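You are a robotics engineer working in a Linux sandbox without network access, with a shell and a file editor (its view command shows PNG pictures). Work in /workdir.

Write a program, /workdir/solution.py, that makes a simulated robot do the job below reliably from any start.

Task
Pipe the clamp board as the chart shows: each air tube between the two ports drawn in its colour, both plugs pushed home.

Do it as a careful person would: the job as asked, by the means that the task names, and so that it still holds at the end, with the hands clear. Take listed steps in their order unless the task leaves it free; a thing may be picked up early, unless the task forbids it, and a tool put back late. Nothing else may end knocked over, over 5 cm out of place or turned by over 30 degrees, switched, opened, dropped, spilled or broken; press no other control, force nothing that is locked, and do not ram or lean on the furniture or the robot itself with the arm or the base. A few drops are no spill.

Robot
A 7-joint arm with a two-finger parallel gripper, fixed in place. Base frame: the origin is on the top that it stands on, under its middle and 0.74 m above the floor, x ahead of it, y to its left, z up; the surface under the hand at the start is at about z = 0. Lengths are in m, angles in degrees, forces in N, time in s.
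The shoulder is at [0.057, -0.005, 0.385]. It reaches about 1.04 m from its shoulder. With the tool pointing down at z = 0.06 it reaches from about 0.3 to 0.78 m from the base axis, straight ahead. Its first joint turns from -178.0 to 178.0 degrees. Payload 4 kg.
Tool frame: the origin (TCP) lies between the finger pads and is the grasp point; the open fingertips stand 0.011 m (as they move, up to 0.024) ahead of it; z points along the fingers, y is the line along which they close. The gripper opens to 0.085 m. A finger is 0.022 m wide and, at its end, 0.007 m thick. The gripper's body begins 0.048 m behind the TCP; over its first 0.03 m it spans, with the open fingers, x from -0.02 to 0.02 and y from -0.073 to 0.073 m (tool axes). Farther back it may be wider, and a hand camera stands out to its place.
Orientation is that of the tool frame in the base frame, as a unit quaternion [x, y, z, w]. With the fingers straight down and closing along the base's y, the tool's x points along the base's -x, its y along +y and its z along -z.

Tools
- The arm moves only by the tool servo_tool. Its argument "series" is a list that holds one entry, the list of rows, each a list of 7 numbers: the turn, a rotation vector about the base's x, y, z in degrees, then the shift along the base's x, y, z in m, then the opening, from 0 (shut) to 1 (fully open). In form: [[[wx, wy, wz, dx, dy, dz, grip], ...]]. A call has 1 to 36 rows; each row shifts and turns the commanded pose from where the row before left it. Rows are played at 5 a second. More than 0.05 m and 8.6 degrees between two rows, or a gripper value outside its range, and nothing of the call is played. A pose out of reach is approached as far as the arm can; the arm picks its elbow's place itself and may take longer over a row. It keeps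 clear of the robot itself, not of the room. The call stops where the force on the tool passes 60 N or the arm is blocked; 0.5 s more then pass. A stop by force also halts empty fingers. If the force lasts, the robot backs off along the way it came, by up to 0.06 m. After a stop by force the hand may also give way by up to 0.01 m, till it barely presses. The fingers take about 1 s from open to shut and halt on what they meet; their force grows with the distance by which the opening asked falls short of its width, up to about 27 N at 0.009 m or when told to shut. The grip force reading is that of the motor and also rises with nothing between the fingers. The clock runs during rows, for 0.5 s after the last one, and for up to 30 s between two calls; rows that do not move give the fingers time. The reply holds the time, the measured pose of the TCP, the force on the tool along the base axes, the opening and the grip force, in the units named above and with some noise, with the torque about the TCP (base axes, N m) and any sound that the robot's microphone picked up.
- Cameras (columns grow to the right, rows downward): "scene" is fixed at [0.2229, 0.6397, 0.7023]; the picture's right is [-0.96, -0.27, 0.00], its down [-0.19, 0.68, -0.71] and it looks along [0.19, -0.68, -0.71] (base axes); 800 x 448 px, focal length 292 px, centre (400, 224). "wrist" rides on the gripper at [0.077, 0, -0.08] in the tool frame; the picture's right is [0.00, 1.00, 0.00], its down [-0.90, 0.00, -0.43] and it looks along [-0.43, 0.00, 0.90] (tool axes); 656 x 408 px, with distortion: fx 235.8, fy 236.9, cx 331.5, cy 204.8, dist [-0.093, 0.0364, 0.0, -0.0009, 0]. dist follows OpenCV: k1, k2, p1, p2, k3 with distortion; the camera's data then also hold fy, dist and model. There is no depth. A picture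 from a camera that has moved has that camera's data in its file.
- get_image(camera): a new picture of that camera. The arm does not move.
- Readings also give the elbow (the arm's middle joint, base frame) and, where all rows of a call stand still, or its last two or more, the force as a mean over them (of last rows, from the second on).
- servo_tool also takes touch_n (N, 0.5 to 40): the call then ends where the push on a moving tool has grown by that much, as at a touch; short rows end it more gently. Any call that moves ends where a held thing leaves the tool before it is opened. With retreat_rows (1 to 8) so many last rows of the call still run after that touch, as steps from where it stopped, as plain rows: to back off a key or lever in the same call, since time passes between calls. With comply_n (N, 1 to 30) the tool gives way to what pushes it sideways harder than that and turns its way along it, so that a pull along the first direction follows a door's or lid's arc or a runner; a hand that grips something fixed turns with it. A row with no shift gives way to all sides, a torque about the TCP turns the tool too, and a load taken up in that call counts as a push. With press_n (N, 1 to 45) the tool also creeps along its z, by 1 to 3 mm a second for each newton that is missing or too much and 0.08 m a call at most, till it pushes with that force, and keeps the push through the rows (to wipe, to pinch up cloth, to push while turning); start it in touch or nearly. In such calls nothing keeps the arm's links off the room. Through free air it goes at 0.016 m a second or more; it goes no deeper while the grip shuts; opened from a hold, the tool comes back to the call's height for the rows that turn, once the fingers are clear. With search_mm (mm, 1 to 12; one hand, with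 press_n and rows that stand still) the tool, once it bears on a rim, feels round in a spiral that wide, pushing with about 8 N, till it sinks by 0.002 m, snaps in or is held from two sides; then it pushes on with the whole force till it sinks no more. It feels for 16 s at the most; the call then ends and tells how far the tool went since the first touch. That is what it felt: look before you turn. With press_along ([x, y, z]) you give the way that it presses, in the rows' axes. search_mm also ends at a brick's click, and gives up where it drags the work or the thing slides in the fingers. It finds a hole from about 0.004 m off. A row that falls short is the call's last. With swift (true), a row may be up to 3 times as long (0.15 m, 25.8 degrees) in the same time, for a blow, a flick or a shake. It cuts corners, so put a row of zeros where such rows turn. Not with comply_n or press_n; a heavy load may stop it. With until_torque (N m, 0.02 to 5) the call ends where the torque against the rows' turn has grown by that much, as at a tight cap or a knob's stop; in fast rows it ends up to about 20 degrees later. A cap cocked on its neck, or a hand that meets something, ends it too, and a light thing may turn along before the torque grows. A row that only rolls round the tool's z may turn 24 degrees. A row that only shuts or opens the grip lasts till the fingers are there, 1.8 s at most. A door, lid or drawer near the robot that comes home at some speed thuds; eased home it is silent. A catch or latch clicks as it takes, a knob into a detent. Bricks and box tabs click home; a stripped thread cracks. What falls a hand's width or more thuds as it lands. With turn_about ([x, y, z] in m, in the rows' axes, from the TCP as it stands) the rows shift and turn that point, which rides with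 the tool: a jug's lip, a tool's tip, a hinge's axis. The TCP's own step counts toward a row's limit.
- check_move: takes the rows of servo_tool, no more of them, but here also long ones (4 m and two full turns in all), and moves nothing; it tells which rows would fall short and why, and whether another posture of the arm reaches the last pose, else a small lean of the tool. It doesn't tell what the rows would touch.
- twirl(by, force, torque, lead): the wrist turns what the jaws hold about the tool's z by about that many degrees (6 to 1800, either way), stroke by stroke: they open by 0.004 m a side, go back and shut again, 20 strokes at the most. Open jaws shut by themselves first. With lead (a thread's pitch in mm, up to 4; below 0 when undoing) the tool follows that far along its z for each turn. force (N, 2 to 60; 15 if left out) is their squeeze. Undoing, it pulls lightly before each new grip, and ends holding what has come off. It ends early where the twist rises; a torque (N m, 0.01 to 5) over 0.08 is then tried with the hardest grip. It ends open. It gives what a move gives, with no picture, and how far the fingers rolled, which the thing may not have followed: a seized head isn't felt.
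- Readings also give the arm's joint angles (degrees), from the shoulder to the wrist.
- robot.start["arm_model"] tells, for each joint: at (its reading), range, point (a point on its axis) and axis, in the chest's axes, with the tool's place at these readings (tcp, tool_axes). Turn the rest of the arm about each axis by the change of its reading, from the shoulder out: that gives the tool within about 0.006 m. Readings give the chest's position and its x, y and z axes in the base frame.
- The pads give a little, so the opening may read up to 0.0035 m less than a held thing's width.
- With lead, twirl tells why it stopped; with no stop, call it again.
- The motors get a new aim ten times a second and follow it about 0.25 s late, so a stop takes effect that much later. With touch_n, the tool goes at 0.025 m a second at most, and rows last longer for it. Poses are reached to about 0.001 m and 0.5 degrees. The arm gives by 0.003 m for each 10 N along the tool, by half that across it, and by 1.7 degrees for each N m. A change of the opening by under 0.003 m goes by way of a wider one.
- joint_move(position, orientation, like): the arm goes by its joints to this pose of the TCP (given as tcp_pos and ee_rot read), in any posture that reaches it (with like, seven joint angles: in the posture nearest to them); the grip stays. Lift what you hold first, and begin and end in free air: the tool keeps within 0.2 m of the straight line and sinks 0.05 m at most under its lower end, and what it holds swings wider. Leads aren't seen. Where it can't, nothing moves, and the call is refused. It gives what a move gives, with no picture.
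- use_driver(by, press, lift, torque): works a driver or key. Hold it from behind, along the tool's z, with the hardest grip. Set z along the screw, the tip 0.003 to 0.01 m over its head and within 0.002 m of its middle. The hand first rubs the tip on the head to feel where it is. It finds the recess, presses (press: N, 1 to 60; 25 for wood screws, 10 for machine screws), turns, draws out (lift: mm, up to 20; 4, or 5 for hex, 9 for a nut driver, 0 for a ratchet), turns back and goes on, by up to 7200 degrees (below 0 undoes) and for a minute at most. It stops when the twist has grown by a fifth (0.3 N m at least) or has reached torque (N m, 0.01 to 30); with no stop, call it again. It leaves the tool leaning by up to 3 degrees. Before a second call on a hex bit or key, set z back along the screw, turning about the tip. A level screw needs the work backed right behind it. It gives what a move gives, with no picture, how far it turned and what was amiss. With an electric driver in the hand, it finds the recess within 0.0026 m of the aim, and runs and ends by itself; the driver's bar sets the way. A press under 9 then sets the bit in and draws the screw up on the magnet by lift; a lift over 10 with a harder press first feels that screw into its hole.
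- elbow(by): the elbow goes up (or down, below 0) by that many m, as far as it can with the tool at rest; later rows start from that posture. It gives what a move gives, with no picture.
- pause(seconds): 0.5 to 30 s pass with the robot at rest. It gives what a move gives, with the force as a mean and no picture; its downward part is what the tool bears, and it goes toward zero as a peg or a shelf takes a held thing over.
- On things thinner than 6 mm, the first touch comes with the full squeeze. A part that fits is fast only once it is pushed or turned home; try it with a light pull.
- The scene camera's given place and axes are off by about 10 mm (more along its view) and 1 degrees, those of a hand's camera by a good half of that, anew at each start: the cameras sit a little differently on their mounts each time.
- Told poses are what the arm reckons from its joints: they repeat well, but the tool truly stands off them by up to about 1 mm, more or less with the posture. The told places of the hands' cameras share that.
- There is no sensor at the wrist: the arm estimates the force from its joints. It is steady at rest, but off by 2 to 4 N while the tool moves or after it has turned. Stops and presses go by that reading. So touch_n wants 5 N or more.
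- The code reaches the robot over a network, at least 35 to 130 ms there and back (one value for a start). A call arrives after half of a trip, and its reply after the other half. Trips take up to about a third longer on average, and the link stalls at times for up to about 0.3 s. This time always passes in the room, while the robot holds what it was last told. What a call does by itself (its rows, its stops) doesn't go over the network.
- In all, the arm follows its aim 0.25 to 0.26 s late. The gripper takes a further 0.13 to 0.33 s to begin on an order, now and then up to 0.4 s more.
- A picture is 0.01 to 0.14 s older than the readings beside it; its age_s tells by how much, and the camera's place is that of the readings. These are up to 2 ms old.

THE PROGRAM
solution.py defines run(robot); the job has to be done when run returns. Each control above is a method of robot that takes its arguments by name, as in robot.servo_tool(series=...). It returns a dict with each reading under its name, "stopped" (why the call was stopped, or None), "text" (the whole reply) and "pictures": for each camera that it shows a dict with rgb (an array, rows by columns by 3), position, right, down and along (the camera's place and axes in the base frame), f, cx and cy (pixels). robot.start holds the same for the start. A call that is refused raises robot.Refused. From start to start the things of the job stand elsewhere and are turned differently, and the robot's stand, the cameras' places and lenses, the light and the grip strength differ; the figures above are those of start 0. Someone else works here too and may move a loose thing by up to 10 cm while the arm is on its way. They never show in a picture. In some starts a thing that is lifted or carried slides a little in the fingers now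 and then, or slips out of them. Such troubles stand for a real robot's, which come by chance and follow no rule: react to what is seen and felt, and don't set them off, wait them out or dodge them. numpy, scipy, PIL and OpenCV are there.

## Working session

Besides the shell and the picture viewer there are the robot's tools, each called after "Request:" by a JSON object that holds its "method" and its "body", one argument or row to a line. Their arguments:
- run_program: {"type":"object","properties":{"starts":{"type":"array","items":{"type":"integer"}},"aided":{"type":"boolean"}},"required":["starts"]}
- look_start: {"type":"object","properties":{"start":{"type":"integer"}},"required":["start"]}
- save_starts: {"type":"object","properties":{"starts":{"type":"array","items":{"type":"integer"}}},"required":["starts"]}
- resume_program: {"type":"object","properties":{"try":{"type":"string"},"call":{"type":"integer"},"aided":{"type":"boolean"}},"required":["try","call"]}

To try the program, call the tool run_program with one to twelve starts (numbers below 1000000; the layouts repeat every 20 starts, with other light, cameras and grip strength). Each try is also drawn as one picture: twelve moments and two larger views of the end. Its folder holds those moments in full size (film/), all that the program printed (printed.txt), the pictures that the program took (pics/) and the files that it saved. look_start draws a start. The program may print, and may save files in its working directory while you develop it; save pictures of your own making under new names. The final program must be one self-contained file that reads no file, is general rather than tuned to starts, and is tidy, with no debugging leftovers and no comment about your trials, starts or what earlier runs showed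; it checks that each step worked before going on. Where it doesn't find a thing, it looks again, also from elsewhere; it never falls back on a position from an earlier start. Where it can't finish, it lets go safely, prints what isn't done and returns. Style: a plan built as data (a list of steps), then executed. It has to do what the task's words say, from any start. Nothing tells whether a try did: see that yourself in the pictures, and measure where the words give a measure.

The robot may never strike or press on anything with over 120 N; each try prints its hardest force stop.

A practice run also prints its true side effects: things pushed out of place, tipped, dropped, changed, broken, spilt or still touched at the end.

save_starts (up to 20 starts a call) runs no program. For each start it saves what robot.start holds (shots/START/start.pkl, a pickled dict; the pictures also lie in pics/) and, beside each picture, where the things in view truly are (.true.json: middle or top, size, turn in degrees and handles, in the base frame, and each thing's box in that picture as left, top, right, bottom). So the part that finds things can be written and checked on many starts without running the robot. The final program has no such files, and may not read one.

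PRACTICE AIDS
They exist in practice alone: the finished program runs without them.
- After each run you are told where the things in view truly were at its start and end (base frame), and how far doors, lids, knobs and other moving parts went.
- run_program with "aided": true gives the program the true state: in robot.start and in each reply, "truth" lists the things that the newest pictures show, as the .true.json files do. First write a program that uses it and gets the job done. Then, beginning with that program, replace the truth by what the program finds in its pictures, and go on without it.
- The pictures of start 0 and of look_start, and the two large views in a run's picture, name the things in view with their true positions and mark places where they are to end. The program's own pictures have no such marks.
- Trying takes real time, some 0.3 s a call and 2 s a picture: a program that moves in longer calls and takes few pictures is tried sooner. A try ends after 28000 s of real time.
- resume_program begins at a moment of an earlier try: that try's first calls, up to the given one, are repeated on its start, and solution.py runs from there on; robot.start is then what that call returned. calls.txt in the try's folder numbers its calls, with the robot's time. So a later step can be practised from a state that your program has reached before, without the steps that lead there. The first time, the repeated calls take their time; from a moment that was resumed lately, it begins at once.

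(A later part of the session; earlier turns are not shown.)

```bash
cd /workdir && cat src/a_head.py src/b_camera.py src/f_arm.py
```

```text
"""Pipes the clamp board as its chart shows.

The hand camera finds the board, reads the chart and is calibrated on the
ports' bores.  The loose tubes are laid side by side, clear of each other, and
then plugged in one by one, from the far end of the board to the near one.
Lengths are in m, angles in degrees, forces in N.
"""
import itertools
from collections import namedtuple

import cv2
import numpy as np
from scipy import ndimage
from scipy.optimize import least_squares
from scipy.sparse import csgraph
from scipy.spatial import cKDTree
from scipy.spatial.transform import Rotation

UP = np.array([0.0, 0.0, 1.0])
HUES = {"red": 0.5, "orange": 21.0, "yellow": 47.0, "green": 139.0, "blue": 222.0}

# The board's build, in its own axes: u runs along the ports from the first
# one, v points out of their faces, z is the height over the table.
PORT_SPACING = np.array([0.0, 0.08, 0.15, 0.19, 0.23, 0.27, 0.33, 0.37, 0.43, 0.47])
PORT_HEIGHT = 0.05
PLATE_ENDS, PLATE_FACE = (-0.09, 0.515), -0.05
BOARD_BOXES = [((-0.008, -0.020, 0.042), (0.478, 0.000, 0.058)),
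               ((-0.015, -0.050, 0.030), (0.495, -0.016, 0.075)),
               ((-0.075, -0.050, 0.036), (0.515, -0.022, 0.064)),
               ((PLATE_ENDS[0], -0.080, 0.000), (PLATE_ENDS[1], PLATE_FACE, 0.120))]

# A tube's build: a coloured sleeve and a bare stem at each end.
TUBE_LENGTH, TUBE_RADIUS = 0.394, 0.00325
SLEEVE_LENGTH, SLEEVE_RADIUS = 0.028, 0.005
STEM_LENGTH = 0.0125

# The robot's build.  The hand's boxes are in tool axes, with the fingers ajar.
STAND_BOXES = [((-0.20, -0.10, 0.0), (0.125, 0.225, 0.11)), ((-0.09, 0.15, 0.0), (-0.025, 0.215, 1.0))]
HAND_BOXES = [((-0.011, -0.019, 0.015), (0.011, 0.019, 0.022)),
              ((-0.012, -0.026, -0.018), (0.012, 0.026, 0.015)),
              ((-0.020, -0.044, -0.036), (0.020, 0.044, -0.018)),
              ((-0.020, -0.067, -0.090), (0.020, 0.067, -0.036)),
              ((-0.060, -0.047, -0.200), (0.115, 0.047, -0.078))]
HAND_POINTS = np.array([point for box in HAND_BOXES for point in itertools.product(*np.linspace(*box, 5).T)])
FIRST_AXIS = np.array([0.06, 0.0])
REACH, SWING = (0.25, 0.72), 93.0
HAND_LENGTH, FINGER_LENGTH = 0.31, 0.0238
AJAR = 0.26


class Trouble(Exception):
    """A step did not work out."""


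def unit(vector):
    return vector / np.linalg.norm(vector, axis=-1, keepdims=True)


def heading(vector):
    return float(np.degrees(np.arctan2(vector[1], vector[0])))


def level(angle):
    """The level unit vector with that heading."""
    return np.array([np.cos(np.radians(angle)), np.sin(np.radians(angle)), 0.0])


def wrap(angle, centre=0.0):
    return (angle - centre + 180.0) % 360.0 - 180.0 + centre


def grid(origin, first_axis, firsts, second_axis, seconds):
    """Points on a plane: columns go along the first axis, rows along the second."""
    return origin + firsts[None, :, None] * first_axis + seconds[:, None, None] * second_axis


# ---------------------------------------------------------------- pictures

class Camera:
    """The hand camera, with its colour cast and the error of its mount."""

    def __init__(self, robot):
        self.robot = robot
        self.mount = np.zeros(6)
        self.gains = np.ones(3, np.float32)

    def look(self):
        return View(self.robot.get_image(camera="wrist")["pictures"]["wrist"], self)

    def balance(self, view, table_points):
        """Takes the colour of the bare table for grey."""
        colours = view.sample(view.raw, table_points).reshape(-1, 3)
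        grey = np.median(colours[colours.min(axis=1) > 50], axis=0)
        self.gains = (grey.mean() / grey).astype(np.float32)
        view.develop()


class View:
    """One picture of the hand camera and where it was taken from."""

    def __init__(self, picture, camera):
        self.camera = camera
        self.raw = np.asarray(picture["rgb"], np.float32)
        self.told_place = np.array(picture["position"], float)
        self.told_axes = np.array([picture["right"], picture["down"], picture["along"]], float).T
        self.focal = np.array([picture["f"], picture.get("fy", picture["f"])], float)
        self.centre = np.array([picture["cx"], picture["cy"]], float)
        self.dist = np.array(picture.get("dist", np.zeros(5)), float)
        self.develop()

    def develop(self):
        """Works out how strongly each pixel shows each tube's colour, from 0 to about 0.6."""
        self.rgb = self.raw * self.camera.gains
        r, g, b = cv2.split(cv2.GaussianBlur(self.rgb, (0, 0), 0.6))
        warm, cool = r - (g + b) / 2, 0.866 * (g - b)
        self.saturation = np.hypot(warm, cool) / np.maximum(np.maximum(r, g), np.maximum(b, 60))
        hue = np.degrees(np.arctan2(cool, warm))
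        offs = [np.abs(wrap(hue - own)) for own in HUES.values()]
        least = np.minimum(np.minimum.reduce(offs), 20)
        self.tints = {colour: self.saturation * (off <= least) for colour, off in zip(HUES, offs)}

    def pose(self):
        mount = self.camera.mount
        return (self.told_place + self.told_axes @ mount[:3],
                self.told_axes @ Rotation.from_rotvec(mount[3:]).as_matrix())

    def project(self, points):
        place, axes = self.pose()
        seen = (points - place) @ axes
        depth = np.maximum(seen[..., 2], 1e-3)
        x, y = np.clip(seen[..., 0] / depth, -3, 3), np.clip(seen[..., 1] / depth, -3, 3)
        k1, k2, p1, p2, k3 = self.dist
        rr = x * x + y * y
        gain = 1 + rr * (k1 + rr * (k2 + rr * k3))
        bent = np.stack([x * gain + 2 * p1 * x * y + p2 * (rr + 2 * x * x),
                         y * gain + p1 * (rr + 2 * y * y) + 2 * p2 * x * y], axis=-1)
        return self.centre + self.focal * bent

    def rays(self, pixels):
        bent = (np.asarray(pixels, float).reshape(-1, 1, 2) - self.centre) / self.focal
        flat = cv2.undistortPointsIter(bent, np.eye(3), self.dist, None, None,
                                       (cv2.TERM_CRITERIA_COUNT, 20, 0))[:, 0]
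        return unit(np.c_[flat, np.ones(len(flat))]) @ self.pose()[1].T

    def shows(self, points, margin=0):
        pixels = self.project(points)
        size = np.array(self.saturation.shape[::-1])
        return np.all((pixels > margin) & (pixels < size - 1 - margin), axis=-1)

    def sample(self, image, points):
        """The image's values where the points fall; zero outside it."""
        pixels = self.project(points).astype(np.float32)
        if pixels.ndim == 2:
            return cv2.remap(image, pixels[None], None, cv2.INTER_LINEAR)[0]
        return cv2.remap(image, pixels, None, cv2.INTER_LINEAR)


# ---------------------------------------------------------------- the arm

class Pose(namedtuple("Pose", "place turn pitch", defaults=[0.0])):
    """The hand, fingers down.  turn is the heading of its camera side; pitch raises that side."""

    @property
    def axes(self):
        upright = np.array([level(self.turn), level(self.turn - 90), -UP]).T
        return upright @ Rotation.from_euler("y", self.pitch, degrees=True).as_matrix()

    @property
    def stretch(self):
        """The level vector from the arm's first axis to its wrist."""
        return (self.place - HAND_LENGTH * self.axes[:, 2])[:2] - FIRST_AXIS

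    def shifted(self, shift):
        return self._replace(place=self.place + shift)

    def at_height(self, height):
        return self._replace(place=np.array([*self.place[:2], height]))

    def by(self, point):
        """The pose that brings this point of the hand, instead of the TCP, to the place."""
        return self.shifted(-self.axes @ point)


class Arm:
    """Moves the hand through poses and keeps the newest readings."""

    def __init__(self, robot):
        self.robot = robot
        self.grip = 1.0
        self.note(robot.start)

    def note(self, reply):
        place = np.array(reply["tcp_pos"], float)
        self.axes = Rotation.from_quat(reply["ee_rot"]).as_matrix()
        wound = heading(place[:2] - FIRST_AXIS) + reply["joint angles"][6]
        self.pose = Pose(place, wrap(heading(self.axes[:, 1]) + 90, wound), np.degrees(np.arcsin(self.axes[2, 0])))
        self.gap, self.joints = reply["finger_gap"], reply["joint angles"]
        _LOG["t"] = reply["time"]  #DEV

    def order(self, control, **arguments):
        try:
            reply = control(**arguments)
        except self.robot.Refused as refusal:
            raise Trouble(f"a move was refused: {refusal}")
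        self.note(reply)
        LOG("      at", self.pose.place, round(self.pose.turn, 1), round(self.pose.pitch, 1), "F", reply["wrist_force"], "gap", self.gap, (reply["stopped"] or "")[:90], reply.get("heard") or "", {k: v for k, v in arguments.items() if k in ("touch_n", "search_mm", "like")} or "", "elbow", reply["elbow"], "J", [round(j) for j in reply["joint angles"]])
        return reply

    def play(self, rows, **feel):
        """Plays rows.  A stop is trouble, unless the hand is feeling its way."""
        for first in range(0, len(rows), 36):
            series = [[[float(x) for x in (*row, self.grip)] for row in rows[first:first + 36]]]
            reply = self.order(self.robot.servo_tool, series=series, **feel)
            if reply["stopped"] and not feel:
                raise Trouble(f"a move stopped: {reply['stopped']}")
            if reply["stopped"]:
                break
        return reply

    def move(self, *poses, step=0.04, wait=0, touch=None):
        rows, last, axes = [], self.pose, self.axes
        for goal in poses:
            shift, turn, pitch = (new - old for new, old in zip(goal, last))
            count = int(max(1, np.ceil(np.linalg.norm(shift) / step), np.ceil(np.hypot(turn, pitch) / 7)))
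            for share in np.arange(1, count + 1) / count:
                new = Pose(None, last.turn + share * turn, last.pitch + share * pitch).axes
                swing = Rotation.from_matrix(new @ axes.T).as_rotvec(degrees=True)
                rows.append([*swing * 8.5 / max(np.linalg.norm(swing), 8.5), *shift / count])
                axes = new
            last = goal
        reply = self.play(rows + [[0] * 6] * wait, **({"touch_n": touch} if touch else {}))
        if not touch and np.linalg.norm(self.pose.place - last.place) > 0.025:
            raise Trouble("the arm fell short")
        return reply

    def settle(self, pose):
        """Takes out what is left of the way to a pose."""
        for _ in range(3):
            if np.linalg.norm(self.pose.place - pose.place) > 0.0006:
                self.move(pose, wait=1)
        if np.linalg.norm(self.pose.place - pose.place) > 0.003:
            raise Trouble("the hand does not get to its place")

    def push(self, pose, force):
        """Goes toward a pose with about that force at most, and eases off; gives what was heard."""
        reply = self.move(pose, step=0.003, touch=force)
        if not reply["stopped"]:
            self.play([[0, 0, 0, *(self.pose.place - pose.place) * 0.3]] * 3)
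        return str(reply.get("heard"))

    def set_grip(self, grip):
        self.grip = grip
        self.play([[0] * 6] * 3)

    def holds_something(self):
        return self.grip == 0 and self.gap > 0.002

    def swing_to(self, pose):
        """Goes to a pose in free air with the elbow upright, away from the chart and the post."""
        bearing = heading(pose.stretch)
        try:
            self.order(self.robot.joint_move, position=pose.place.tolist(),
                       orientation=Rotation.from_matrix(pose.axes).as_quat().tolist(),
                       like=[bearing, 30.0, 0.0, 85.0, 0.0, 70.0, float(pose.turn - bearing)])
        except Trouble as trouble:
            print(f"Keeping the arm's posture: {trouble}.")
        self.move(pose, wait=1)

    def elbow_leans(self):
        return abs(self.joints[2]) > 25


def room_for(pose, board):
    """How far the hand stays from the board and the robot's stand; below zero where it is out of reach."""
    if not REACH[0] < np.linalg.norm(pose.stretch) < REACH[1] or heading(pose.stretch) > SWING:
        return -1.0
    hand = pose.place + HAND_POINTS @ pose.axes.T
    return min(np.linalg.norm(points - np.clip(points, low, high), axis=1).min()
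               for points, boxes in ((board.local(hand), BOARD_BOXES), (hand, STAND_BOXES)) for low, high in boxes)


def finger_room(pose, points):
    """How far the hand stays from these points as it comes down to the pose."""
    seen = (points - pose.place) @ pose.axes
    return min(np.linalg.norm((seen - np.clip(seen, low, high))[seen[:, 2] < high[2] + 0.002, :2], axis=1).min(initial=1)
               for low, high in HAND_BOXES)
```

```bash
cd /workdir && cat src/g_bench.py src/j_plan.py
```

```text
# ---------------------------------------------------------------- looking and gripping

class Bench:
    """The robot at its table, and what it has learnt about the things on it."""

    def __init__(self, robot):
        self.arm, self.camera = Arm(robot), Camera(robot)
        self.board = None
        self.chart = {}  # colour: its two port numbers
        self.gaps = {}  # port number: how far its plug still stands out
        self.tubes = {}  # colour: a tube with a free end, as last seen
        self.loops = np.empty((0, 3))  # points of the tubes that are plugged in

    def facing_board(self, u, v, z, turn=0.0, pitch=0.0):
        return Pose(self.board.at(u, v, z), self.board.angle + 90 + turn, pitch)

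    def travel(self, pose):
        """Goes to a pose by way of a height that clears the tubes."""
        arm = self.arm
        lift = [arm.pose.at_height(0.11)] if arm.pose.place[2] < 0.1 else []
        if arm.elbow_leans() and pose.place[2] > 0.2:
            arm.move(arm.pose.at_height(max(arm.pose.place[2], 0.24)))
            arm.swing_to(pose)
        else:
            arm.move(*lift, pose, wait=1)

    def look_from(self, pose):
        self.travel(pose)
        return self.camera.look()

    def locate_board(self):
        arm, steps = self.arm, np.arange(-0.15, 0.15, 0.005)
        arm.grip = 1.0
        arm.move(arm.pose.at_height(0.46))
        for bearing in (40, 60, 15, -15, -45, 85):
            pose = Pose(np.array([*FIRST_AXIS, 0.44]) + 0.5 * level(bearing), bearing + 50)
            arm.swing_to(pose)
            overview = self.camera.look()
            self.camera.balance(overview, grid(pose.at_height(0).place, level(0), steps, level(90), steps))
            self.board = find_board(overview)
            if self.board:
                break
        else:
            raise Trouble("the board was not found")
        arm.move(self.facing_board(0.235, 0.1, 0.43), self.facing_board(0.45, 0.06, 0.15))
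        views = []
        for u, turn, pitch in ((0.45, 0, 0), (0.35, 0, -35), (0.31, -40, -10), (0.21, 0, 0),
                               (0.13, 40, -10), (0.11, 0, -35), (0.04, 0, 0)):
            arm.move(self.facing_board(u, 0.06, 0.09, turn, pitch), wait=1)
            views.append(self.camera.look())
        self.board = board = calibrate(self.camera, views, self.board)
        board.table_depth = table_edge(overview, board.at(0.2, 0, 0), board.out, 0.8)
        board.table_start = -0.15 - table_edge(overview, board.at(-0.15, 0.13, 0), -board.along, 0.2)
        LOG("table", board.table_depth, board.table_start, self.camera.gains)

    def study_chart(self):
        """Reads the chart, and orders tubes and ports from the board's far end."""
        for u, v in ((0.235, -0.13), (0.22, -0.09), (0.25, -0.17)):
            front = self.facing_board(u, 0.06, 0.42)
            self.arm.move(front, self.facing_board(u, v, 0.42), wait=1)
            chart = read_chart(self.camera.look(), self.board)
            self.arm.move(front)
            if chart:
                self.chart = {colour: chart[colour][::-1] for colour in sorted(chart, key=lambda c: -max(chart[c]))}
                LOG("chart", self.chart)
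                return
        raise Trouble("the chart could not be read")

    def ports_used(self, colour):
        return [number for number in self.chart[colour] if number in self.gaps]

    def survey(self):
        """Finds the tubes in front of the board, each in the view that shows it best."""
        spots = [self.facing_board(u, 0.10, 0.24) for u in (0.36, -0.01)]
        spots.sort(key=lambda spot: np.linalg.norm(spot.place - self.arm.pose.place))
        views = [self.look_from(spot) for spot in spots]
        done = [colour for colour in self.chart if len(self.ports_used(colour)) == 2]
        rest = [colour for colour in self.chart if colour not in done]
        sightings = [tube for view in views for tube in find_tubes(view, self.board, rest).values()]
        sightings.sort(key=lambda tube: -max(abs(tube.length - TUBE_LENGTH), 0.005)
                       - 0.1 * np.linalg.norm(tube.points.mean(axis=0) - tube.view.told_place))
        self.tubes = {tube.colour: tube for tube in sightings}
        self.loops = np.vstack([np.empty((0, 3))] + [
            points[::10] for view in views for points in find_colours(view, self.board, done, PORT_HEIGHT).values()])

    def around(self, tube):
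        """Points of all the other tubes."""
        return np.vstack([self.loops] + [other.outline for other in self.tubes.values() if other is not tube])

    def come_down(self, pose):
        """Lowers the fingers to a pose, feeling their way at the end; gives how far short they stopped."""
        arm = self.arm
        above = pose.by([0, 0, 0.012])
        arm.move(above, step=0.015, wait=1)
        arm.settle(above)
        return arm.pose.place[2] - pose.place[2] if arm.move(pose, step=0.004, touch=12)["stopped"] else 0.0

    def grip_at(self, pose, least):
        if self.come_down(pose) > 0.0015:
            raise Trouble("something is under the fingers")
        self.arm.set_grip(0.0)
        if not least < self.arm.gap < 2 * SLEEVE_RADIUS + 0.0012:
            self.arm.set_grip(AJAR)
            raise Trouble("the fingers did not close on one tube")

    def rake(self, poses):
        """Sets the shut fingers down at the first pose and draws them over the table through the others."""
        arm = self.arm
        LOG("rake", [(self.board.local(p.place), round(p.turn), round(p.pitch)) for p in poses])
        arm.grip = 0.0
        start = poses[0].by([0, 0, 0.08])
        self.travel(start.at_height(0.12))
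        arm.move(start, step=0.02)
        self.come_down(poses[0])
        arm.move(*poses[1:], step=0.005, touch=20)
        arm.move(arm.pose.by([0, 0, 0.02]).shifted(0.02 * UP), step=0.01)
        self.let_go()

    def let_go(self):
        """Opens the fingers, near the table if they hold something, and lifts the hand."""
        arm = self.arm
        if arm.holds_something() and arm.pose.place[2] > 0.05:
            u, v, z = self.board.local(arm.pose.place)
            arm.move(arm.pose._replace(place=self.board.at(u, max(v, 0.08), z)), step=0.005, touch=15)
            arm.move(arm.pose.at_height(0.04), step=0.005, touch=10)
        if arm.grip < AJAR:
            arm.set_grip(AJAR)
        arm.move(arm.pose.at_height(max(arm.pose.place[2], 0.12)), step=0.025, wait=1)


# ---------------------------------------------------------------- the plan

Step = namedtuple("Step", "name action arguments tries")


def carry_out(bench, step):
    """Tries a step until it works; tells whether it did."""
    for _ in range(step.tries):
        try:
            step.action(*step.arguments)
            return True
        except Trouble as trouble:
            print(f"{step.name}: {trouble}.")
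            LOG("TROUBLE", step.name, trouble)
        try:
            bench.let_go()
        except Trouble as trouble:
            print(f"Letting go: {trouble}.")
    return False


def plan_piping(bench, sorter, fitter):
    """The steps that are still to do."""
    plugs = [Step(f"Plugging the {colour} tube into port {number + 1}", fitter.plug_in, (colour, number), 6)
             for colour, numbers in bench.chart.items() for number in numbers if not fitter.is_home(number)]
    if not plugs:
        return []
    return [Step("Laying out the tubes", sorter.lay_out, (), 2), *plugs, Step("Checking the plugs", fitter.check, (), 2)]


def run(robot):
    bench = Bench(robot)
    preparation = [Step("Finding the board", bench.locate_board, (), 3), Step("Reading the chart", bench.study_chart, (), 2)]
    if not all(carry_out(bench, step) for step in preparation):
        print("Not done: no tube is plugged in.")
        return
    sorter = Sorter(bench)
    fitter = Fitter(bench, sorter)
    for _ in range(2):
        for step in plan_piping(bench, sorter, fitter):
            carry_out(bench, step)
    carry_out(bench, Step("Standing clear", bench.travel, (bench.facing_board(0.2, 0.1, 0.3),), 2))
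    missing = [f"{colour} tube at port {number + 1}" for colour, numbers in bench.chart.items()
               for number in numbers if not fitter.is_home(number)]
    print(f"Not done: {', '.join(missing)}." if missing else "All tubes are plugged in as the chart shows.")
```

```bash
cd /workdir && cat src/h_sorter.py
```

```text
# ---------------------------------------------------------------- laying the loose tubes side by side

Lane = namedtuple("Lane", "end out")  # a straight place for a tube: u of its far end, and v
Move = namedtuple("Move", "cost colour action arguments")


class Sorter:
    """Lays the loose tubes in lanes toward the board's near end, the first to be used outermost."""

    def __init__(self, bench):
        self.bench, self.board, self.arm = bench, bench.board, bench.arm
        outs = min(self.board.table_depth, 0.3) * np.linspace(0.86, 0.285, len(bench.chart))
        ends = np.linspace(0.17, 0.03, len(bench.chart))
        self.lanes = {colour: Lane(end, out) for colour, end, out in zip(bench.chart, ends, outs)}
        self.ready_out = outs[1]
        self.wanted = None

    def lay_out(self):
        tries = []
        while move := self.next_move(tries):
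            tries.append(move.colour)
            try:
                move.action(*move.arguments)
            except Trouble as trouble:
                print(f"Moving the {move.colour} tube: {trouble}.")
                LOG("TROUBLE", trouble)
                self.bench.let_go()

    def lay_ready(self, colour):
        """Lays a tube well out from the board, so that its tail will not spring off the table."""
        end = min([PORT_SPACING[self.bench.chart[colour][0]] - 0.1, 0.25]
                  + [PORT_SPACING[number] - 0.055 for number in self.bench.gaps])
        self.lanes[colour] = Lane(max(end, 0.02), max(self.lanes[colour].out, self.ready_out))
        self.wanted = colour
        self.lay_out()

    def lies_well(self, tube):
        """Whether a tube is in its lane, with room at its far plug if it is the next to be used."""
        lane = self.lanes[tube.colour]
        u, v, _ = self.board.local(tube.points).T
        if tube.colour == self.wanted and finger_room(self.hand_on(tube, -5), self.bench.around(tube)) < 0.007:
            return False
        return (tube.length > TUBE_LENGTH - 0.02 and np.abs(v - lane.out).max() < 0.021
                and -0.02 < u[-1] < lane.end + 0.025)

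    def next_move(self, tries):
        """Looks, and gives the cheapest move toward the lanes; None if none is left."""
        bench = self.bench
        bench.survey()
        astray = [tube for colour, tube in bench.tubes.items() if not bench.ports_used(colour) and not self.lies_well(tube)]
        rest = {tube: [other for other in bench.tubes.values() if other is not tube] for tube in astray}
        places = {tube: self.place_for(tube, rest[tube], astray) for tube in astray}
        moves = []
        for tube, (lane, blockers) in places.items():
            cost = 10 * sum(tube.lies_under(other) for other in rest[tube]) + tries.count(tube.colour) - 2 * lane.out
            hinders = any(tube in places[other][1] or other.lies_under(tube) for other in blockers)
            move = self.move_for(tube, lane, 0 if not blockers else 3 if hinders else 8)
            LOG("   option", tube.colour, "len", tube.length, self.board.local(tube.points[[0, len(tube.points) // 2, -1]])[:, :2].ravel(), "cost", cost, move and (move.cost, move.action.__name__), [b.colour for b in blockers])
            if move and tries.count(tube.colour) < 8:
                moves.append(move._replace(cost=move.cost + cost))
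        return min(moves, key=lambda move: move.cost, default=None)

    def move_for(self, tube, lane, lane_cost):
        crossing = self.crossing(tube)
        index = self.best_hold(tube, crossing)
        if index is None:
            return self.best_rake(tube)
        if crossing is not None:
            return Move(0, tube.colour, self.free_tube, (tube, index, crossing))
        return Move(lane_cost, tube.colour, self.move_tube, (tube, index, lane))

    def in_the_way(self, lane, tubes):
        line = np.array([self.board.at(lane.end - back, lane.out, 0) for back in np.arange(-0.012, 0.41, 0.004)])
        return [tube for tube in tubes if tube.distance(line).min() < 0.014]

    def place_for(self, tube, others, astray):
        """A tube's own lane if that is free, else the freest other place; and the tubes that are in its lane."""
        own = self.lanes[tube.colour]
        for end in np.linspace(own.end, 0.03, 5):
            blockers = self.in_the_way(Lane(end, own.out), [other for other in astray if other is not tube])
            if not blockers:
                return Lane(end, own.out), []

        def cost(lane):
            met = self.in_the_way(lane, others)
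            return (sum(1 if other in astray and other not in blockers else 5 for other in met)
                    + 5 * any(self.lanes[other.colour].out == lane.out for other in blockers) + abs(lane.out - own.out))

        ends = [own.end] if self.bench.gaps else [0.1, 0.2, 0.3, 0.45]
        return min((Lane(end, lane.out) for end in ends for lane in self.lanes.values()), key=cost), blockers

    def crossing(self, tube):
        """Where a tube runs on under the board's plate, if it does."""
        for end in tube.plugs():
            slope = -end.way @ self.board.out
            v = self.board.local(end.front)[1]
            if v < 0 and v - PLATE_FACE < slope * (TUBE_LENGTH - tube.length - 0.03):
                point = end.behind((PLATE_FACE - v) / slope)
                if PLATE_ENDS[0] < self.board.local(point)[0] < PLATE_ENDS[1]:
                    return point
        return None

    def lengths(self, tube):
        """How far each of a tube's points is from its near end, with what is hidden at the board or the edge."""
        v = self.board.local(tube.points[[0, -1]])[:, 1]
        margins = np.minimum(v + 0.02, self.board.table_depth - v)
        hidden = max(TUBE_LENGTH - tube.length, 0) if margins[0] < margins[1] else 0
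        return hidden + Tube.STEP * np.arange(len(tube.points))

    def hand_on(self, tube, index):
        turn = self.board.angle + (heading(tube.tangents[index]) - self.board.angle + 35) % 180 - 35
        return Pose(tube.points[index], turn).at_height(self.board.origin[2] + FINGER_LENGTH)

    def best_hold(self, tube, crossing):
        """The point of a tube with room for the fingers: near its middle, or a hand's length from the plate."""
        if crossing is None:
            misses = np.abs(self.lengths(tube) - TUBE_LENGTH / 2)
        else:
            misses = np.linalg.norm(tube.points - crossing, axis=1) - 0.14
            misses[(misses < 0) | (misses > 0.055)] = np.inf
        around, scores = self.bench.around(tube), {}
        for index in range(2, len(tube.points) - 2, 2):
            pose = self.hand_on(tube, index)
            room = finger_room(pose, around)
            if np.isfinite(misses[index]) and room > 0.005 and room_for(pose, self.board) > 0.004:
                scores[index] = 15 * min(room, 0.012) - misses[index]
        return max(scores, key=scores.get, default=None)

    def strokes_at(self, point):
        """Heading, length and hand's pitch of the strokes that may bring a tube at that point into the open."""
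        board = self.board
        stretch, v = point[:2] - FIRST_AXIS, board.local(point)[1]
        if np.linalg.norm(stretch) > REACH[1] - 0.01:
            inward = heading(board.at(0.2, 0.11, 0) - point)
            return [(angle, 0.09, pitch) for angle in (inward, heading(-stretch)) for pitch in (15, 25, 35)]
        strokes = [(board.angle - 90, 0.027, 35)] if v > 0.085 else []
        if v < board.table_depth - 0.045:
            strokes += [(board.angle + 90, max(0.09 - v, 0.027), pitch) for pitch in (-15, -25, -35)]
        return strokes

    def best_rake(self, tube):
        """The move that draws a tube from the board, from a neighbour or from beyond reach, with the shut fingers."""
        board, around, options = self.board, self.bench.around(tube), []
        neighbours = cKDTree(around[:, :2])
        for index in range(4, len(tube.points) - 4):
            point = np.array([*tube.points[index, :2], board.origin[2] + 0.0005])
            for angle, length, pitch in self.strokes_at(point):
                way, corner = level(angle), [-0.011 * np.sign(pitch), 0, FINGER_LENGTH]
                slant = abs(tube.tangents[index] @ way)
                behind = min(0.009 + 0.012 * slant, neighbours.query(point[:2])[0] / 2)
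                start = Pose(point - behind * way, wrap(angle - 180 * (pitch > 0), board.angle + 45), pitch)
                end = Pose(point + (length - 0.006) * way + 0.0005 * UP, start.turn, max(pitch, -10))
                poses = [start.by(corner), end.by(corner)]
                if slant > 0.75 or min(room_for(pose, board) for pose in poses) < 0.003:
                    continue
                room = finger_room(poses[0], around)
                if room > 0.004 or abs(pitch) == 35:
                    track = point + np.linspace(0.012, length + 0.02, 12)[:, None] * way
                    met = neighbours.query(track[:, :2])[0] < 0.012
                    cost = 4 if met[0] else 1.5 if met.any() else -1
                    options.append((cost - 15 * min(room, 0.01) + abs(index * Tube.STEP - tube.length / 2) + abs(pitch) / 1000,
                                    Move(cost, tube.colour, self.bench.rake, (poses,))))
        return min(options, key=lambda option: option[0])[1] if options else None

    def take(self, tube, index, pose):
        """Looks at a tube again from close above, and grips it."""
        self.arm.grip = AJAR
        view = self.bench.look_from(pose.at_height(0.11))
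        near = find_tubes(view, self.board, [tube.colour]).get(tube.colour)
        if near is None or near.distance(tube.points[index]) > 0.012:
            raise Trouble("the tube is not where it was")
        misses = near.points - tube.points[index]
        side = np.cross(UP, tube.tangents[index])
        self.bench.grip_at(pose.shifted(side * (misses[np.linalg.norm(misses, axis=1).argmin()] @ side)), 0.002)

    def move_tube(self, tube, index, lane):
        """Takes a tube at one of its points and lays it in a lane: carried by its middle, or drawn along."""
        board, arm = self.board, self.arm
        self.take(tube, index, self.hand_on(tube, index))
        held = self.lengths(tube)[index]
        u, v, _ = board.local(arm.pose.place)
        last_u = max(lane.end - (TUBE_LENGTH - held), -0.18)
        LOG("move", tube.colour, "held", held, "from", u, v, "to", last_u, *lane)
        under_ports = np.clip(0.02 - board.local(tube.points)[:, 1].min(), 0, max(0.2 - v, 0))
        start = arm.pose.shifted(under_ports * board.out + 0.01 * UP)
        if abs(held - TUBE_LENGTH / 2) < 0.03 and under_ports < 0.025:
            turn = arm.pose.turn - wrap(heading(tube.points[-1] - tube.points[0]) - board.angle)
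            path = [start.at_height(0.17), Pose(board.at(last_u, lane.out, 0.17), turn)]
        else:
            turn = arm.pose.turn - wrap(heading(tube.tangents[index]) - board.angle)
            if held < TUBE_LENGTH / 2:
                entry = max(u - 0.1, last_u + 0.1)
            else:
                entry, last_u = min(u + 0.05, 0.2), min(max(last_u, u + 0.12 + 2 * under_ports), 0.35)
            path = [start.at_height(0.07), Pose(board.at(entry, lane.out, 0.09), turn),
                    Pose(board.at(last_u, lane.out, 0.06), turn)]
        path.append(Pose(board.at(last_u, lane.out, FINGER_LENGTH + 0.008), turn))
        guard = 12 if under_ports > 0.025 else None
        if arm.move(start, *path, step=0.025, touch=guard)["stopped"]:
            raise Trouble("the tube did not come along")
        self.bench.let_go()

    def free_tube(self, tube, index, crossing):
        """Slides a tube that is caught under the plate out at the plate's nearer end."""
        bench, board, arm = self.bench, self.board, self.arm
        pose = self.hand_on(tube, index)
        bearing, radius = heading(pose.place - crossing), np.linalg.norm(pose.place - crossing)
        self.take(tube, index, pose._replace(turn=bearing + (pose.turn - bearing + 90) % 180 - 90))
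        far = board.local(crossing)[0] > np.mean(PLATE_ENDS)
        LOG("free", tube.colour, crossing, radius, far)
        last_bearing, rise, pitch, side = (25, 20, 35, 1) if far else (143, 30, 0, -1)

        def swung(share, centre, length):
            turn = bearing + share * (board.angle + last_bearing - bearing)
            slope = np.radians(rise) * min(1, 3 * share)
            place = centre + 0.02 * UP + length * (level(turn) * np.cos(slope) + UP * np.sin(slope))
            return Pose(place, turn, pitch * min(1, 2 * share))

        end = PLATE_ENDS[int(far)]
        arm.move(*(swung(share, crossing, 0.9 * radius) for share in np.linspace(0, 1, 7)[1:]), step=0.02, touch=20)
        arm.move(swung(1, board.at(end, PLATE_FACE, 0.004), radius + 0.015), step=0.004, touch=22)
        if arm.move(arm.pose.shifted(0.05 * board.out - 0.03 * side * board.along),
                    bench.facing_board(end - 0.15 * side, 0.16, 0.11, 20 * side),
                    bench.facing_board(end - 0.38 * side, 0.13, 0.07, 90 * side), step=0.02, touch=12)["stopped"]:
            raise Trouble("the tube did not come free")
        bench.let_go()
```

```bash
cd /workdir && cat src/i_fitter.py src/e_plug.py
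```

```text
# ---------------------------------------------------------------- plugging in

class Fitter:
    """Takes plugs by their sleeves and pushes them into the ports."""

    HOME = 0.001  # a plug that stands out by less than this is home

    def __init__(self, bench, sorter):
        self.bench, self.sorter, self.board, self.arm = bench, sorter, bench.board, bench.arm

    def is_home(self, number):
        return self.bench.gaps.get(number, 1) < self.HOME

    def plug_in(self, colour, number):
        bench, board, arm = self.bench, self.board, self.arm
        u = PORT_SPACING[number]
        LOG("PLUG IN", colour, number)
        arm.grip = AJAR
        if number in bench.gaps:
            plug, path = Plug(board.ports[number] + bench.gaps[number] * board.out, -board.out), []
            bench.travel(self.hand_on(plug).at_height(0.12))
        elif bench.ports_used(colour):
            plug, path = self.second_plug(colour), [bench.facing_board(u, 0.06, 0.1)]
        else:
            plug = self.first_plug(colour)
            path = [bench.facing_board(u - 0.04 * share, 0.05 + 0.05 * share, 0.095, 75 * share)
                    for share in np.linspace(1, 0, 16)]
        held = self.take(plug)
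        trail = [arm.pose.shifted(0.002 * UP), arm.pose.at_height(0.1), *path]
        if path:
            arm.move(*trail, step=0.02)
            if not self.enter(colour, number, held):
                arm.move(*trail[::-1], step=0.02)
                raise Trouble("the plug did not find the bore")
        self.push_home(number, held)
        arm.set_grip(AJAR)
        bench.let_go()
        self.inspect(bench.camera.look(), [number])
        if not self.is_home(number):
            raise Trouble("the plug is not home")

    def hand_on(self, plug):
        pose = Pose(plug.behind(0.0175), wrap(heading(-plug.way), self.board.angle + 80),
                    -np.degrees(np.arcsin(plug.way[2])))
        return pose.by([0, 0, FINGER_LENGTH - SLEEVE_RADIUS])

    def can_take(self, tube, plug):
        pose = self.hand_on(plug)
        return (room_for(pose, self.board) > 0.004 and finger_room(pose, self.bench.around(tube)) > 0.005
                and self.board.local(plug.front)[1] < self.board.table_depth - 0.008)

    def tube(self, colour):
        if colour not in self.bench.tubes:
            raise Trouble("the tube is not to be seen")
        return self.bench.tubes[colour]

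    def first_plug(self, colour):
        self.sorter.lay_ready(colour)
        tube = self.tube(colour)
        if not self.can_take(tube, tube.plugs()[1]):
            raise Trouble("there is no room to take the plug")
        return self.look_closely(tube, tube.plugs()[1])

    def second_plug(self, colour):
        """The free plug of a tube that has one end in; its tail is swept round if it lies badly."""
        port = self.board.ports[self.bench.ports_used(colour)[0]]
        for last_bearing in (138, 148, 130, None):
            self.bench.survey()
            tube = self.tube(colour)
            plug = max(tube.plugs(), key=lambda end: np.linalg.norm(end.front - port))
            LOG("tail", colour, self.board.local(plug.front), heading(plug.way), tube.length)
            if self.can_take(tube, plug) and plug.way @ self.board.along < 0:
                return self.look_closely(tube, plug)
            if last_bearing:
                self.sweep(tube, port, last_bearing)
        raise Trouble("there is no room to take the plug")

    def sweep(self, tube, port, last_bearing):
        """Bends a tube's tail round its port toward the board's near end, with the shut fingers."""
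        board = self.board
        radius = min(0.225, board.table_depth - 0.025)
        met = tube.points[np.abs(np.linalg.norm((tube.points - port)[:, :2], axis=1) - radius).argmin()]
        first_bearing = wrap(heading(met - port) - board.angle, 90) - 13
        poses = []
        for bearing in [*np.linspace(first_bearing, max(last_bearing, first_bearing + 20), 6), last_bearing - 8]:
            point = port + radius * level(board.angle + bearing) - (PORT_HEIGHT - 0.001) * UP
            stretch = point[:2] - FIRST_AXIS
            lean = np.clip((np.linalg.norm(stretch) + 0.03 - REACH[1]) / (HAND_LENGTH + FINGER_LENGTH), 0, 0.7)
            poses.append(Pose(point, heading(stretch), np.degrees(np.arcsin(lean))).by([-0.011, 0, FINGER_LENGTH]))
        if min(room_for(pose, board) for pose in poses) < 0.004:
            raise Trouble("the tube's tail is out of reach")
        self.bench.rake(poses)

    def look_closely(self, tube, plug):
        """Measures a plug in three close views."""
        bench, board, colour = self.bench, self.board, tube.colour
        over = self.hand_on(plug).at_height(0.115)
        side = over.axes[:, 1] * np.sign(over.axes[:, 1] @ board.out)
        views = [bench.look_from(over.shifted(shift * side)) for shift in (0.055, 0.0)][::-1]
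        near = find_tubes(views[0], board, [colour]).get(colour)
        ends = [end for end in near.plugs() if np.linalg.norm(end.front - plug.front) < 0.04] if near else []
        if not ends:
            raise Trouble("the plug is not where it was")
        plug = fit_plug(views, colour, raise_plug(views, colour, ends[0]))[0]
        if room_for(self.hand_on(plug), board) < 0.003:
            raise Trouble("there is no room to take the plug")
        self.arm.move(self.hand_on(plug).shifted(0.03 * UP), wait=1)
        plug, wrong = fit_plug(views + [bench.camera.look()], colour, plug)
        LOG("plug", colour, board.local(plug.front), plug.way, wrong)
        if wrong > 0.05:
            raise Trouble("the plug is not seen clearly")
        height = board.local(plug.behind(0.0175))[2]
        if height < SLEEVE_RADIUS + 0.002:
            plug = plug.changed(np.array([0, 0, SLEEVE_RADIUS - height, 0, 0]))
        return plug

    def take(self, plug):
        """Grips a plug by its sleeve and gives its pose in tool axes."""
        arm, flat = self.arm, np.array([1, 0, 1])
        self.bench.grip_at(self.hand_on(plug), 0.008)
        return Plug((plug.front - arm.pose.place) @ arm.axes * flat, unit(plug.way @ arm.axes * flat))

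    def at_depth(self, number, held, depth):
        """The pose that has the held plug's tip so deep in a port."""
        pose = Pose(self.board.ports[number] - depth * self.board.out, self.board.angle + 90)
        return pose.by(held.behind(-STEM_LENGTH))

    def depth(self, number, held):
        return (self.at_depth(number, held, 0).place - self.arm.pose.place) @ self.board.out

    def enter(self, colour, number, held):
        """Sets the held plug's tip into a bore, feeling round for it if need be; tells whether it went in."""
        arm, before = self.arm, self.at_depth(number, held, -0.006)
        arm.move(before, step=0.015, wait=1)
        arm.settle(before)
        place, axes = arm.pose.place, arm.axes  #DEV
        seen, wrong = fit_plug([self.bench.camera.look()], colour, Plug(place + axes @ held.front, axes @ held.way), (100, 100, 1e5, 2, 1e4))  #DEV
        LOG("in hand", (seen.front - place) @ axes - held.front, seen.way @ axes, wrong)
        arm.push(self.at_depth(number, held, 0.008), 15)
        LOG("depth", self.depth(number, held))
        if self.depth(number, held) < 0.002:
            reply = arm.play([[0] * 6] * 3, press_n=10, press_along=[float(x) for x in -self.board.out], search_mm=5)
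            LOG("search", self.depth(number, held), reply["text"][-400:])
        if self.depth(number, held) < 0.002:
            arm.move(self.at_depth(number, held, -0.02), step=0.005)
            return False
        return True

    def push_home(self, number, held):
        for force in (17, 25):
            heard = self.arm.push(self.arm.pose.shifted(-0.0014 * force * self.board.out), force)
            LOG("depth", self.depth(number, held), heard)
            if "snap" in heard:
                break

    def inspect(self, view, numbers):
        """Measures how far the plugs of these ports stand out, if they are there."""
        gaps, out = self.bench.gaps, self.board.out
        for colour, own in self.bench.chart.items():
            for number in set(own) & set(numbers):
                port = self.board.ports[number]
                plug, wrong = fit_plug([view], colour, Plug(port + 0.002 * out, -out), (100, 3000, 1e5, 100, 1e4), 0.0)
                LOG("inspect", colour, number, (plug.front - port) @ self.board.axes, wrong)
                if wrong < 0.15:
                    gaps[number] = (plug.front - port) @ out
                else:
                    gaps.pop(number, None)

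    def check(self):
        """Looks at all ports."""
        for numbers in ((0, 1), (2, 3, 4, 5), (6, 7), (8, 9)):
            u = PORT_SPACING[list(numbers)].mean()
            self.inspect(self.bench.look_from(self.bench.facing_board(u, 0.0175, 0.13)), numbers)


# ---------------------------------------------------------------- plugs

class Plug(namedtuple("Plug", "front way")):
    """The middle of a sleeve's front face and the way that its stem points."""

    def behind(self, length):
        return self.front - np.multiply.outer(length, self.way)

    def changed(self, change):
        """Shifted along itself, sideways and upward, then swung sideways and upward."""
        side = unit(np.cross(UP, self.way))
        axes = np.array([self.way, side, np.cross(self.way, side)])
        return Plug(self.front + change[:3] @ axes, unit(self.way + change[3:5] @ axes[1:]))

    def pass_by(self, eye, rays):
        """For each sight line: by how much it misses the plug, and how far behind its front."""
        start = eye - self.front
        back, slope = -start @ self.way, -rays @ self.way
        across, drift = start + back * self.way, rays + slope[:, None] * self.way
        nearest = -drift @ across / np.maximum(np.sum(drift ** 2, axis=1), 1e-6)
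        depth = nearest[:, None] + np.linspace(-0.006, 0.006, 13)
        behind = back + depth * slope[:, None]
        radius = np.interp(behind, [SLEEVE_LENGTH, SLEEVE_LENGTH + 0.004], [SLEEVE_RADIUS, TUBE_RADIUS])
        aside = np.linalg.norm(across + depth[..., None] * drift[:, None], axis=-1)
        return np.maximum(aside - radius, -behind).min(axis=1), behind[:, 6]


class Silhouette:
    """The pixels of one view round a plug, and which of them have its colour."""

    def __init__(self, view, colour, plug, ahead=0.007):
        ends = view.project(plug.behind(np.array([-0.01, 0.05])))
        height, width = view.saturation.shape
        low = np.clip(ends.min(axis=0) - 22, 0, [width - 2, height - 2]).astype(int)
        high = np.clip(ends.max(axis=0) + 22, low + 1, [width, height]).astype(int)
        pixels = np.mgrid[low[0]:high[0], low[1]:high[1]].reshape(2, -1).T
        self.eye, rays = view.pose()[0], view.rays(pixels)
        miss, behind = plug.pass_by(self.eye, rays)
        own = ndimage.grey_closing(view.tints[colour], 4)[pixels[:, 1], pixels[:, 0]]
        foreign = ndimage.grey_opening(view.saturation - view.tints[colour], 3) > 0.25
        foreign = ndimage.binary_dilation(foreign)[pixels[:, 1], pixels[:, 0]]
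        keep = (miss < 0.005) & (behind > -ahead) & (behind < 0.043) & ~foreign
        full = max(np.percentile(own[keep], 80), 0.35) if keep.any() else 1.0
        self.rays, self.filled = rays[keep], np.clip((own[keep] / full - 0.25) / 0.5, 0, 1)

    def errors(self, plug, blur, swell=0.0):
        miss = plug.pass_by(self.eye, self.rays)[0]
        return 0.5 - 0.5 * np.tanh((miss - swell) / blur) - self.filled


def fit_plug(views, colour, plug, stiffness=(100, 100, 300, 2, 10), ahead=0.007):
    """Fits a plug to its outlines in the views; also gives the worst view's share of wrong pixels."""
    for blur in (0.0012, 0.0005):
        outlines = [Silhouette(view, colour, plug, ahead) for view in views]

        def errors(change):
            return np.concatenate([outline.errors(plug.changed(change), blur, change[5]) for outline in outlines]
                                  + [change * [*stiffness, 3000]])

        change = least_squares(errors, np.zeros(6), x_scale=[1e-3, 1e-3, 1e-3, 0.05, 0.05, 1e-3],
                               ftol=1e-3, max_nfev=15).x
        plug = plug.changed(change)
    swell = np.clip(change[5], -0.0007, 0.0007)
    return plug, max(np.mean(np.abs(outline.errors(plug, blur, swell)) > 0.6) if len(outline.rays) > 100 else 1.0
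                     for outline in outlines)


def raise_plug(views, colour, plug):
    """Slides a plug along the first view's sight lines to where the other views see it too."""
    eye = views[0].pose()[0]
    front, rear = plug.behind(np.array([0.0, 0.03]))
    spots = np.r_[np.arange(0.002, 0.04, 0.004), -0.006, -0.01]
    weights = np.where(spots > 0, 1.0, -1.0)
    tints = [cv2.GaussianBlur(view.tints[colour], (0, 0), 2) for view in views]
    options = []
    for rise, tilt in itertools.product(np.arange(0, 0.06, 0.002), np.arange(-0.009, 0.016, 0.003)):
        ends = [end + (eye - end) * lift / (eye - end)[2] for end, lift in ((front, rise), (rear, rise + tilt))]
        options.append(Plug(ends[0], unit(ends[0] - ends[1])))
    lines = np.array([option.behind(spots) for option in options])
    return options[np.argmax(sum(view.sample(tint, lines) @ weights for view, tint in zip(views, tints)))]
```

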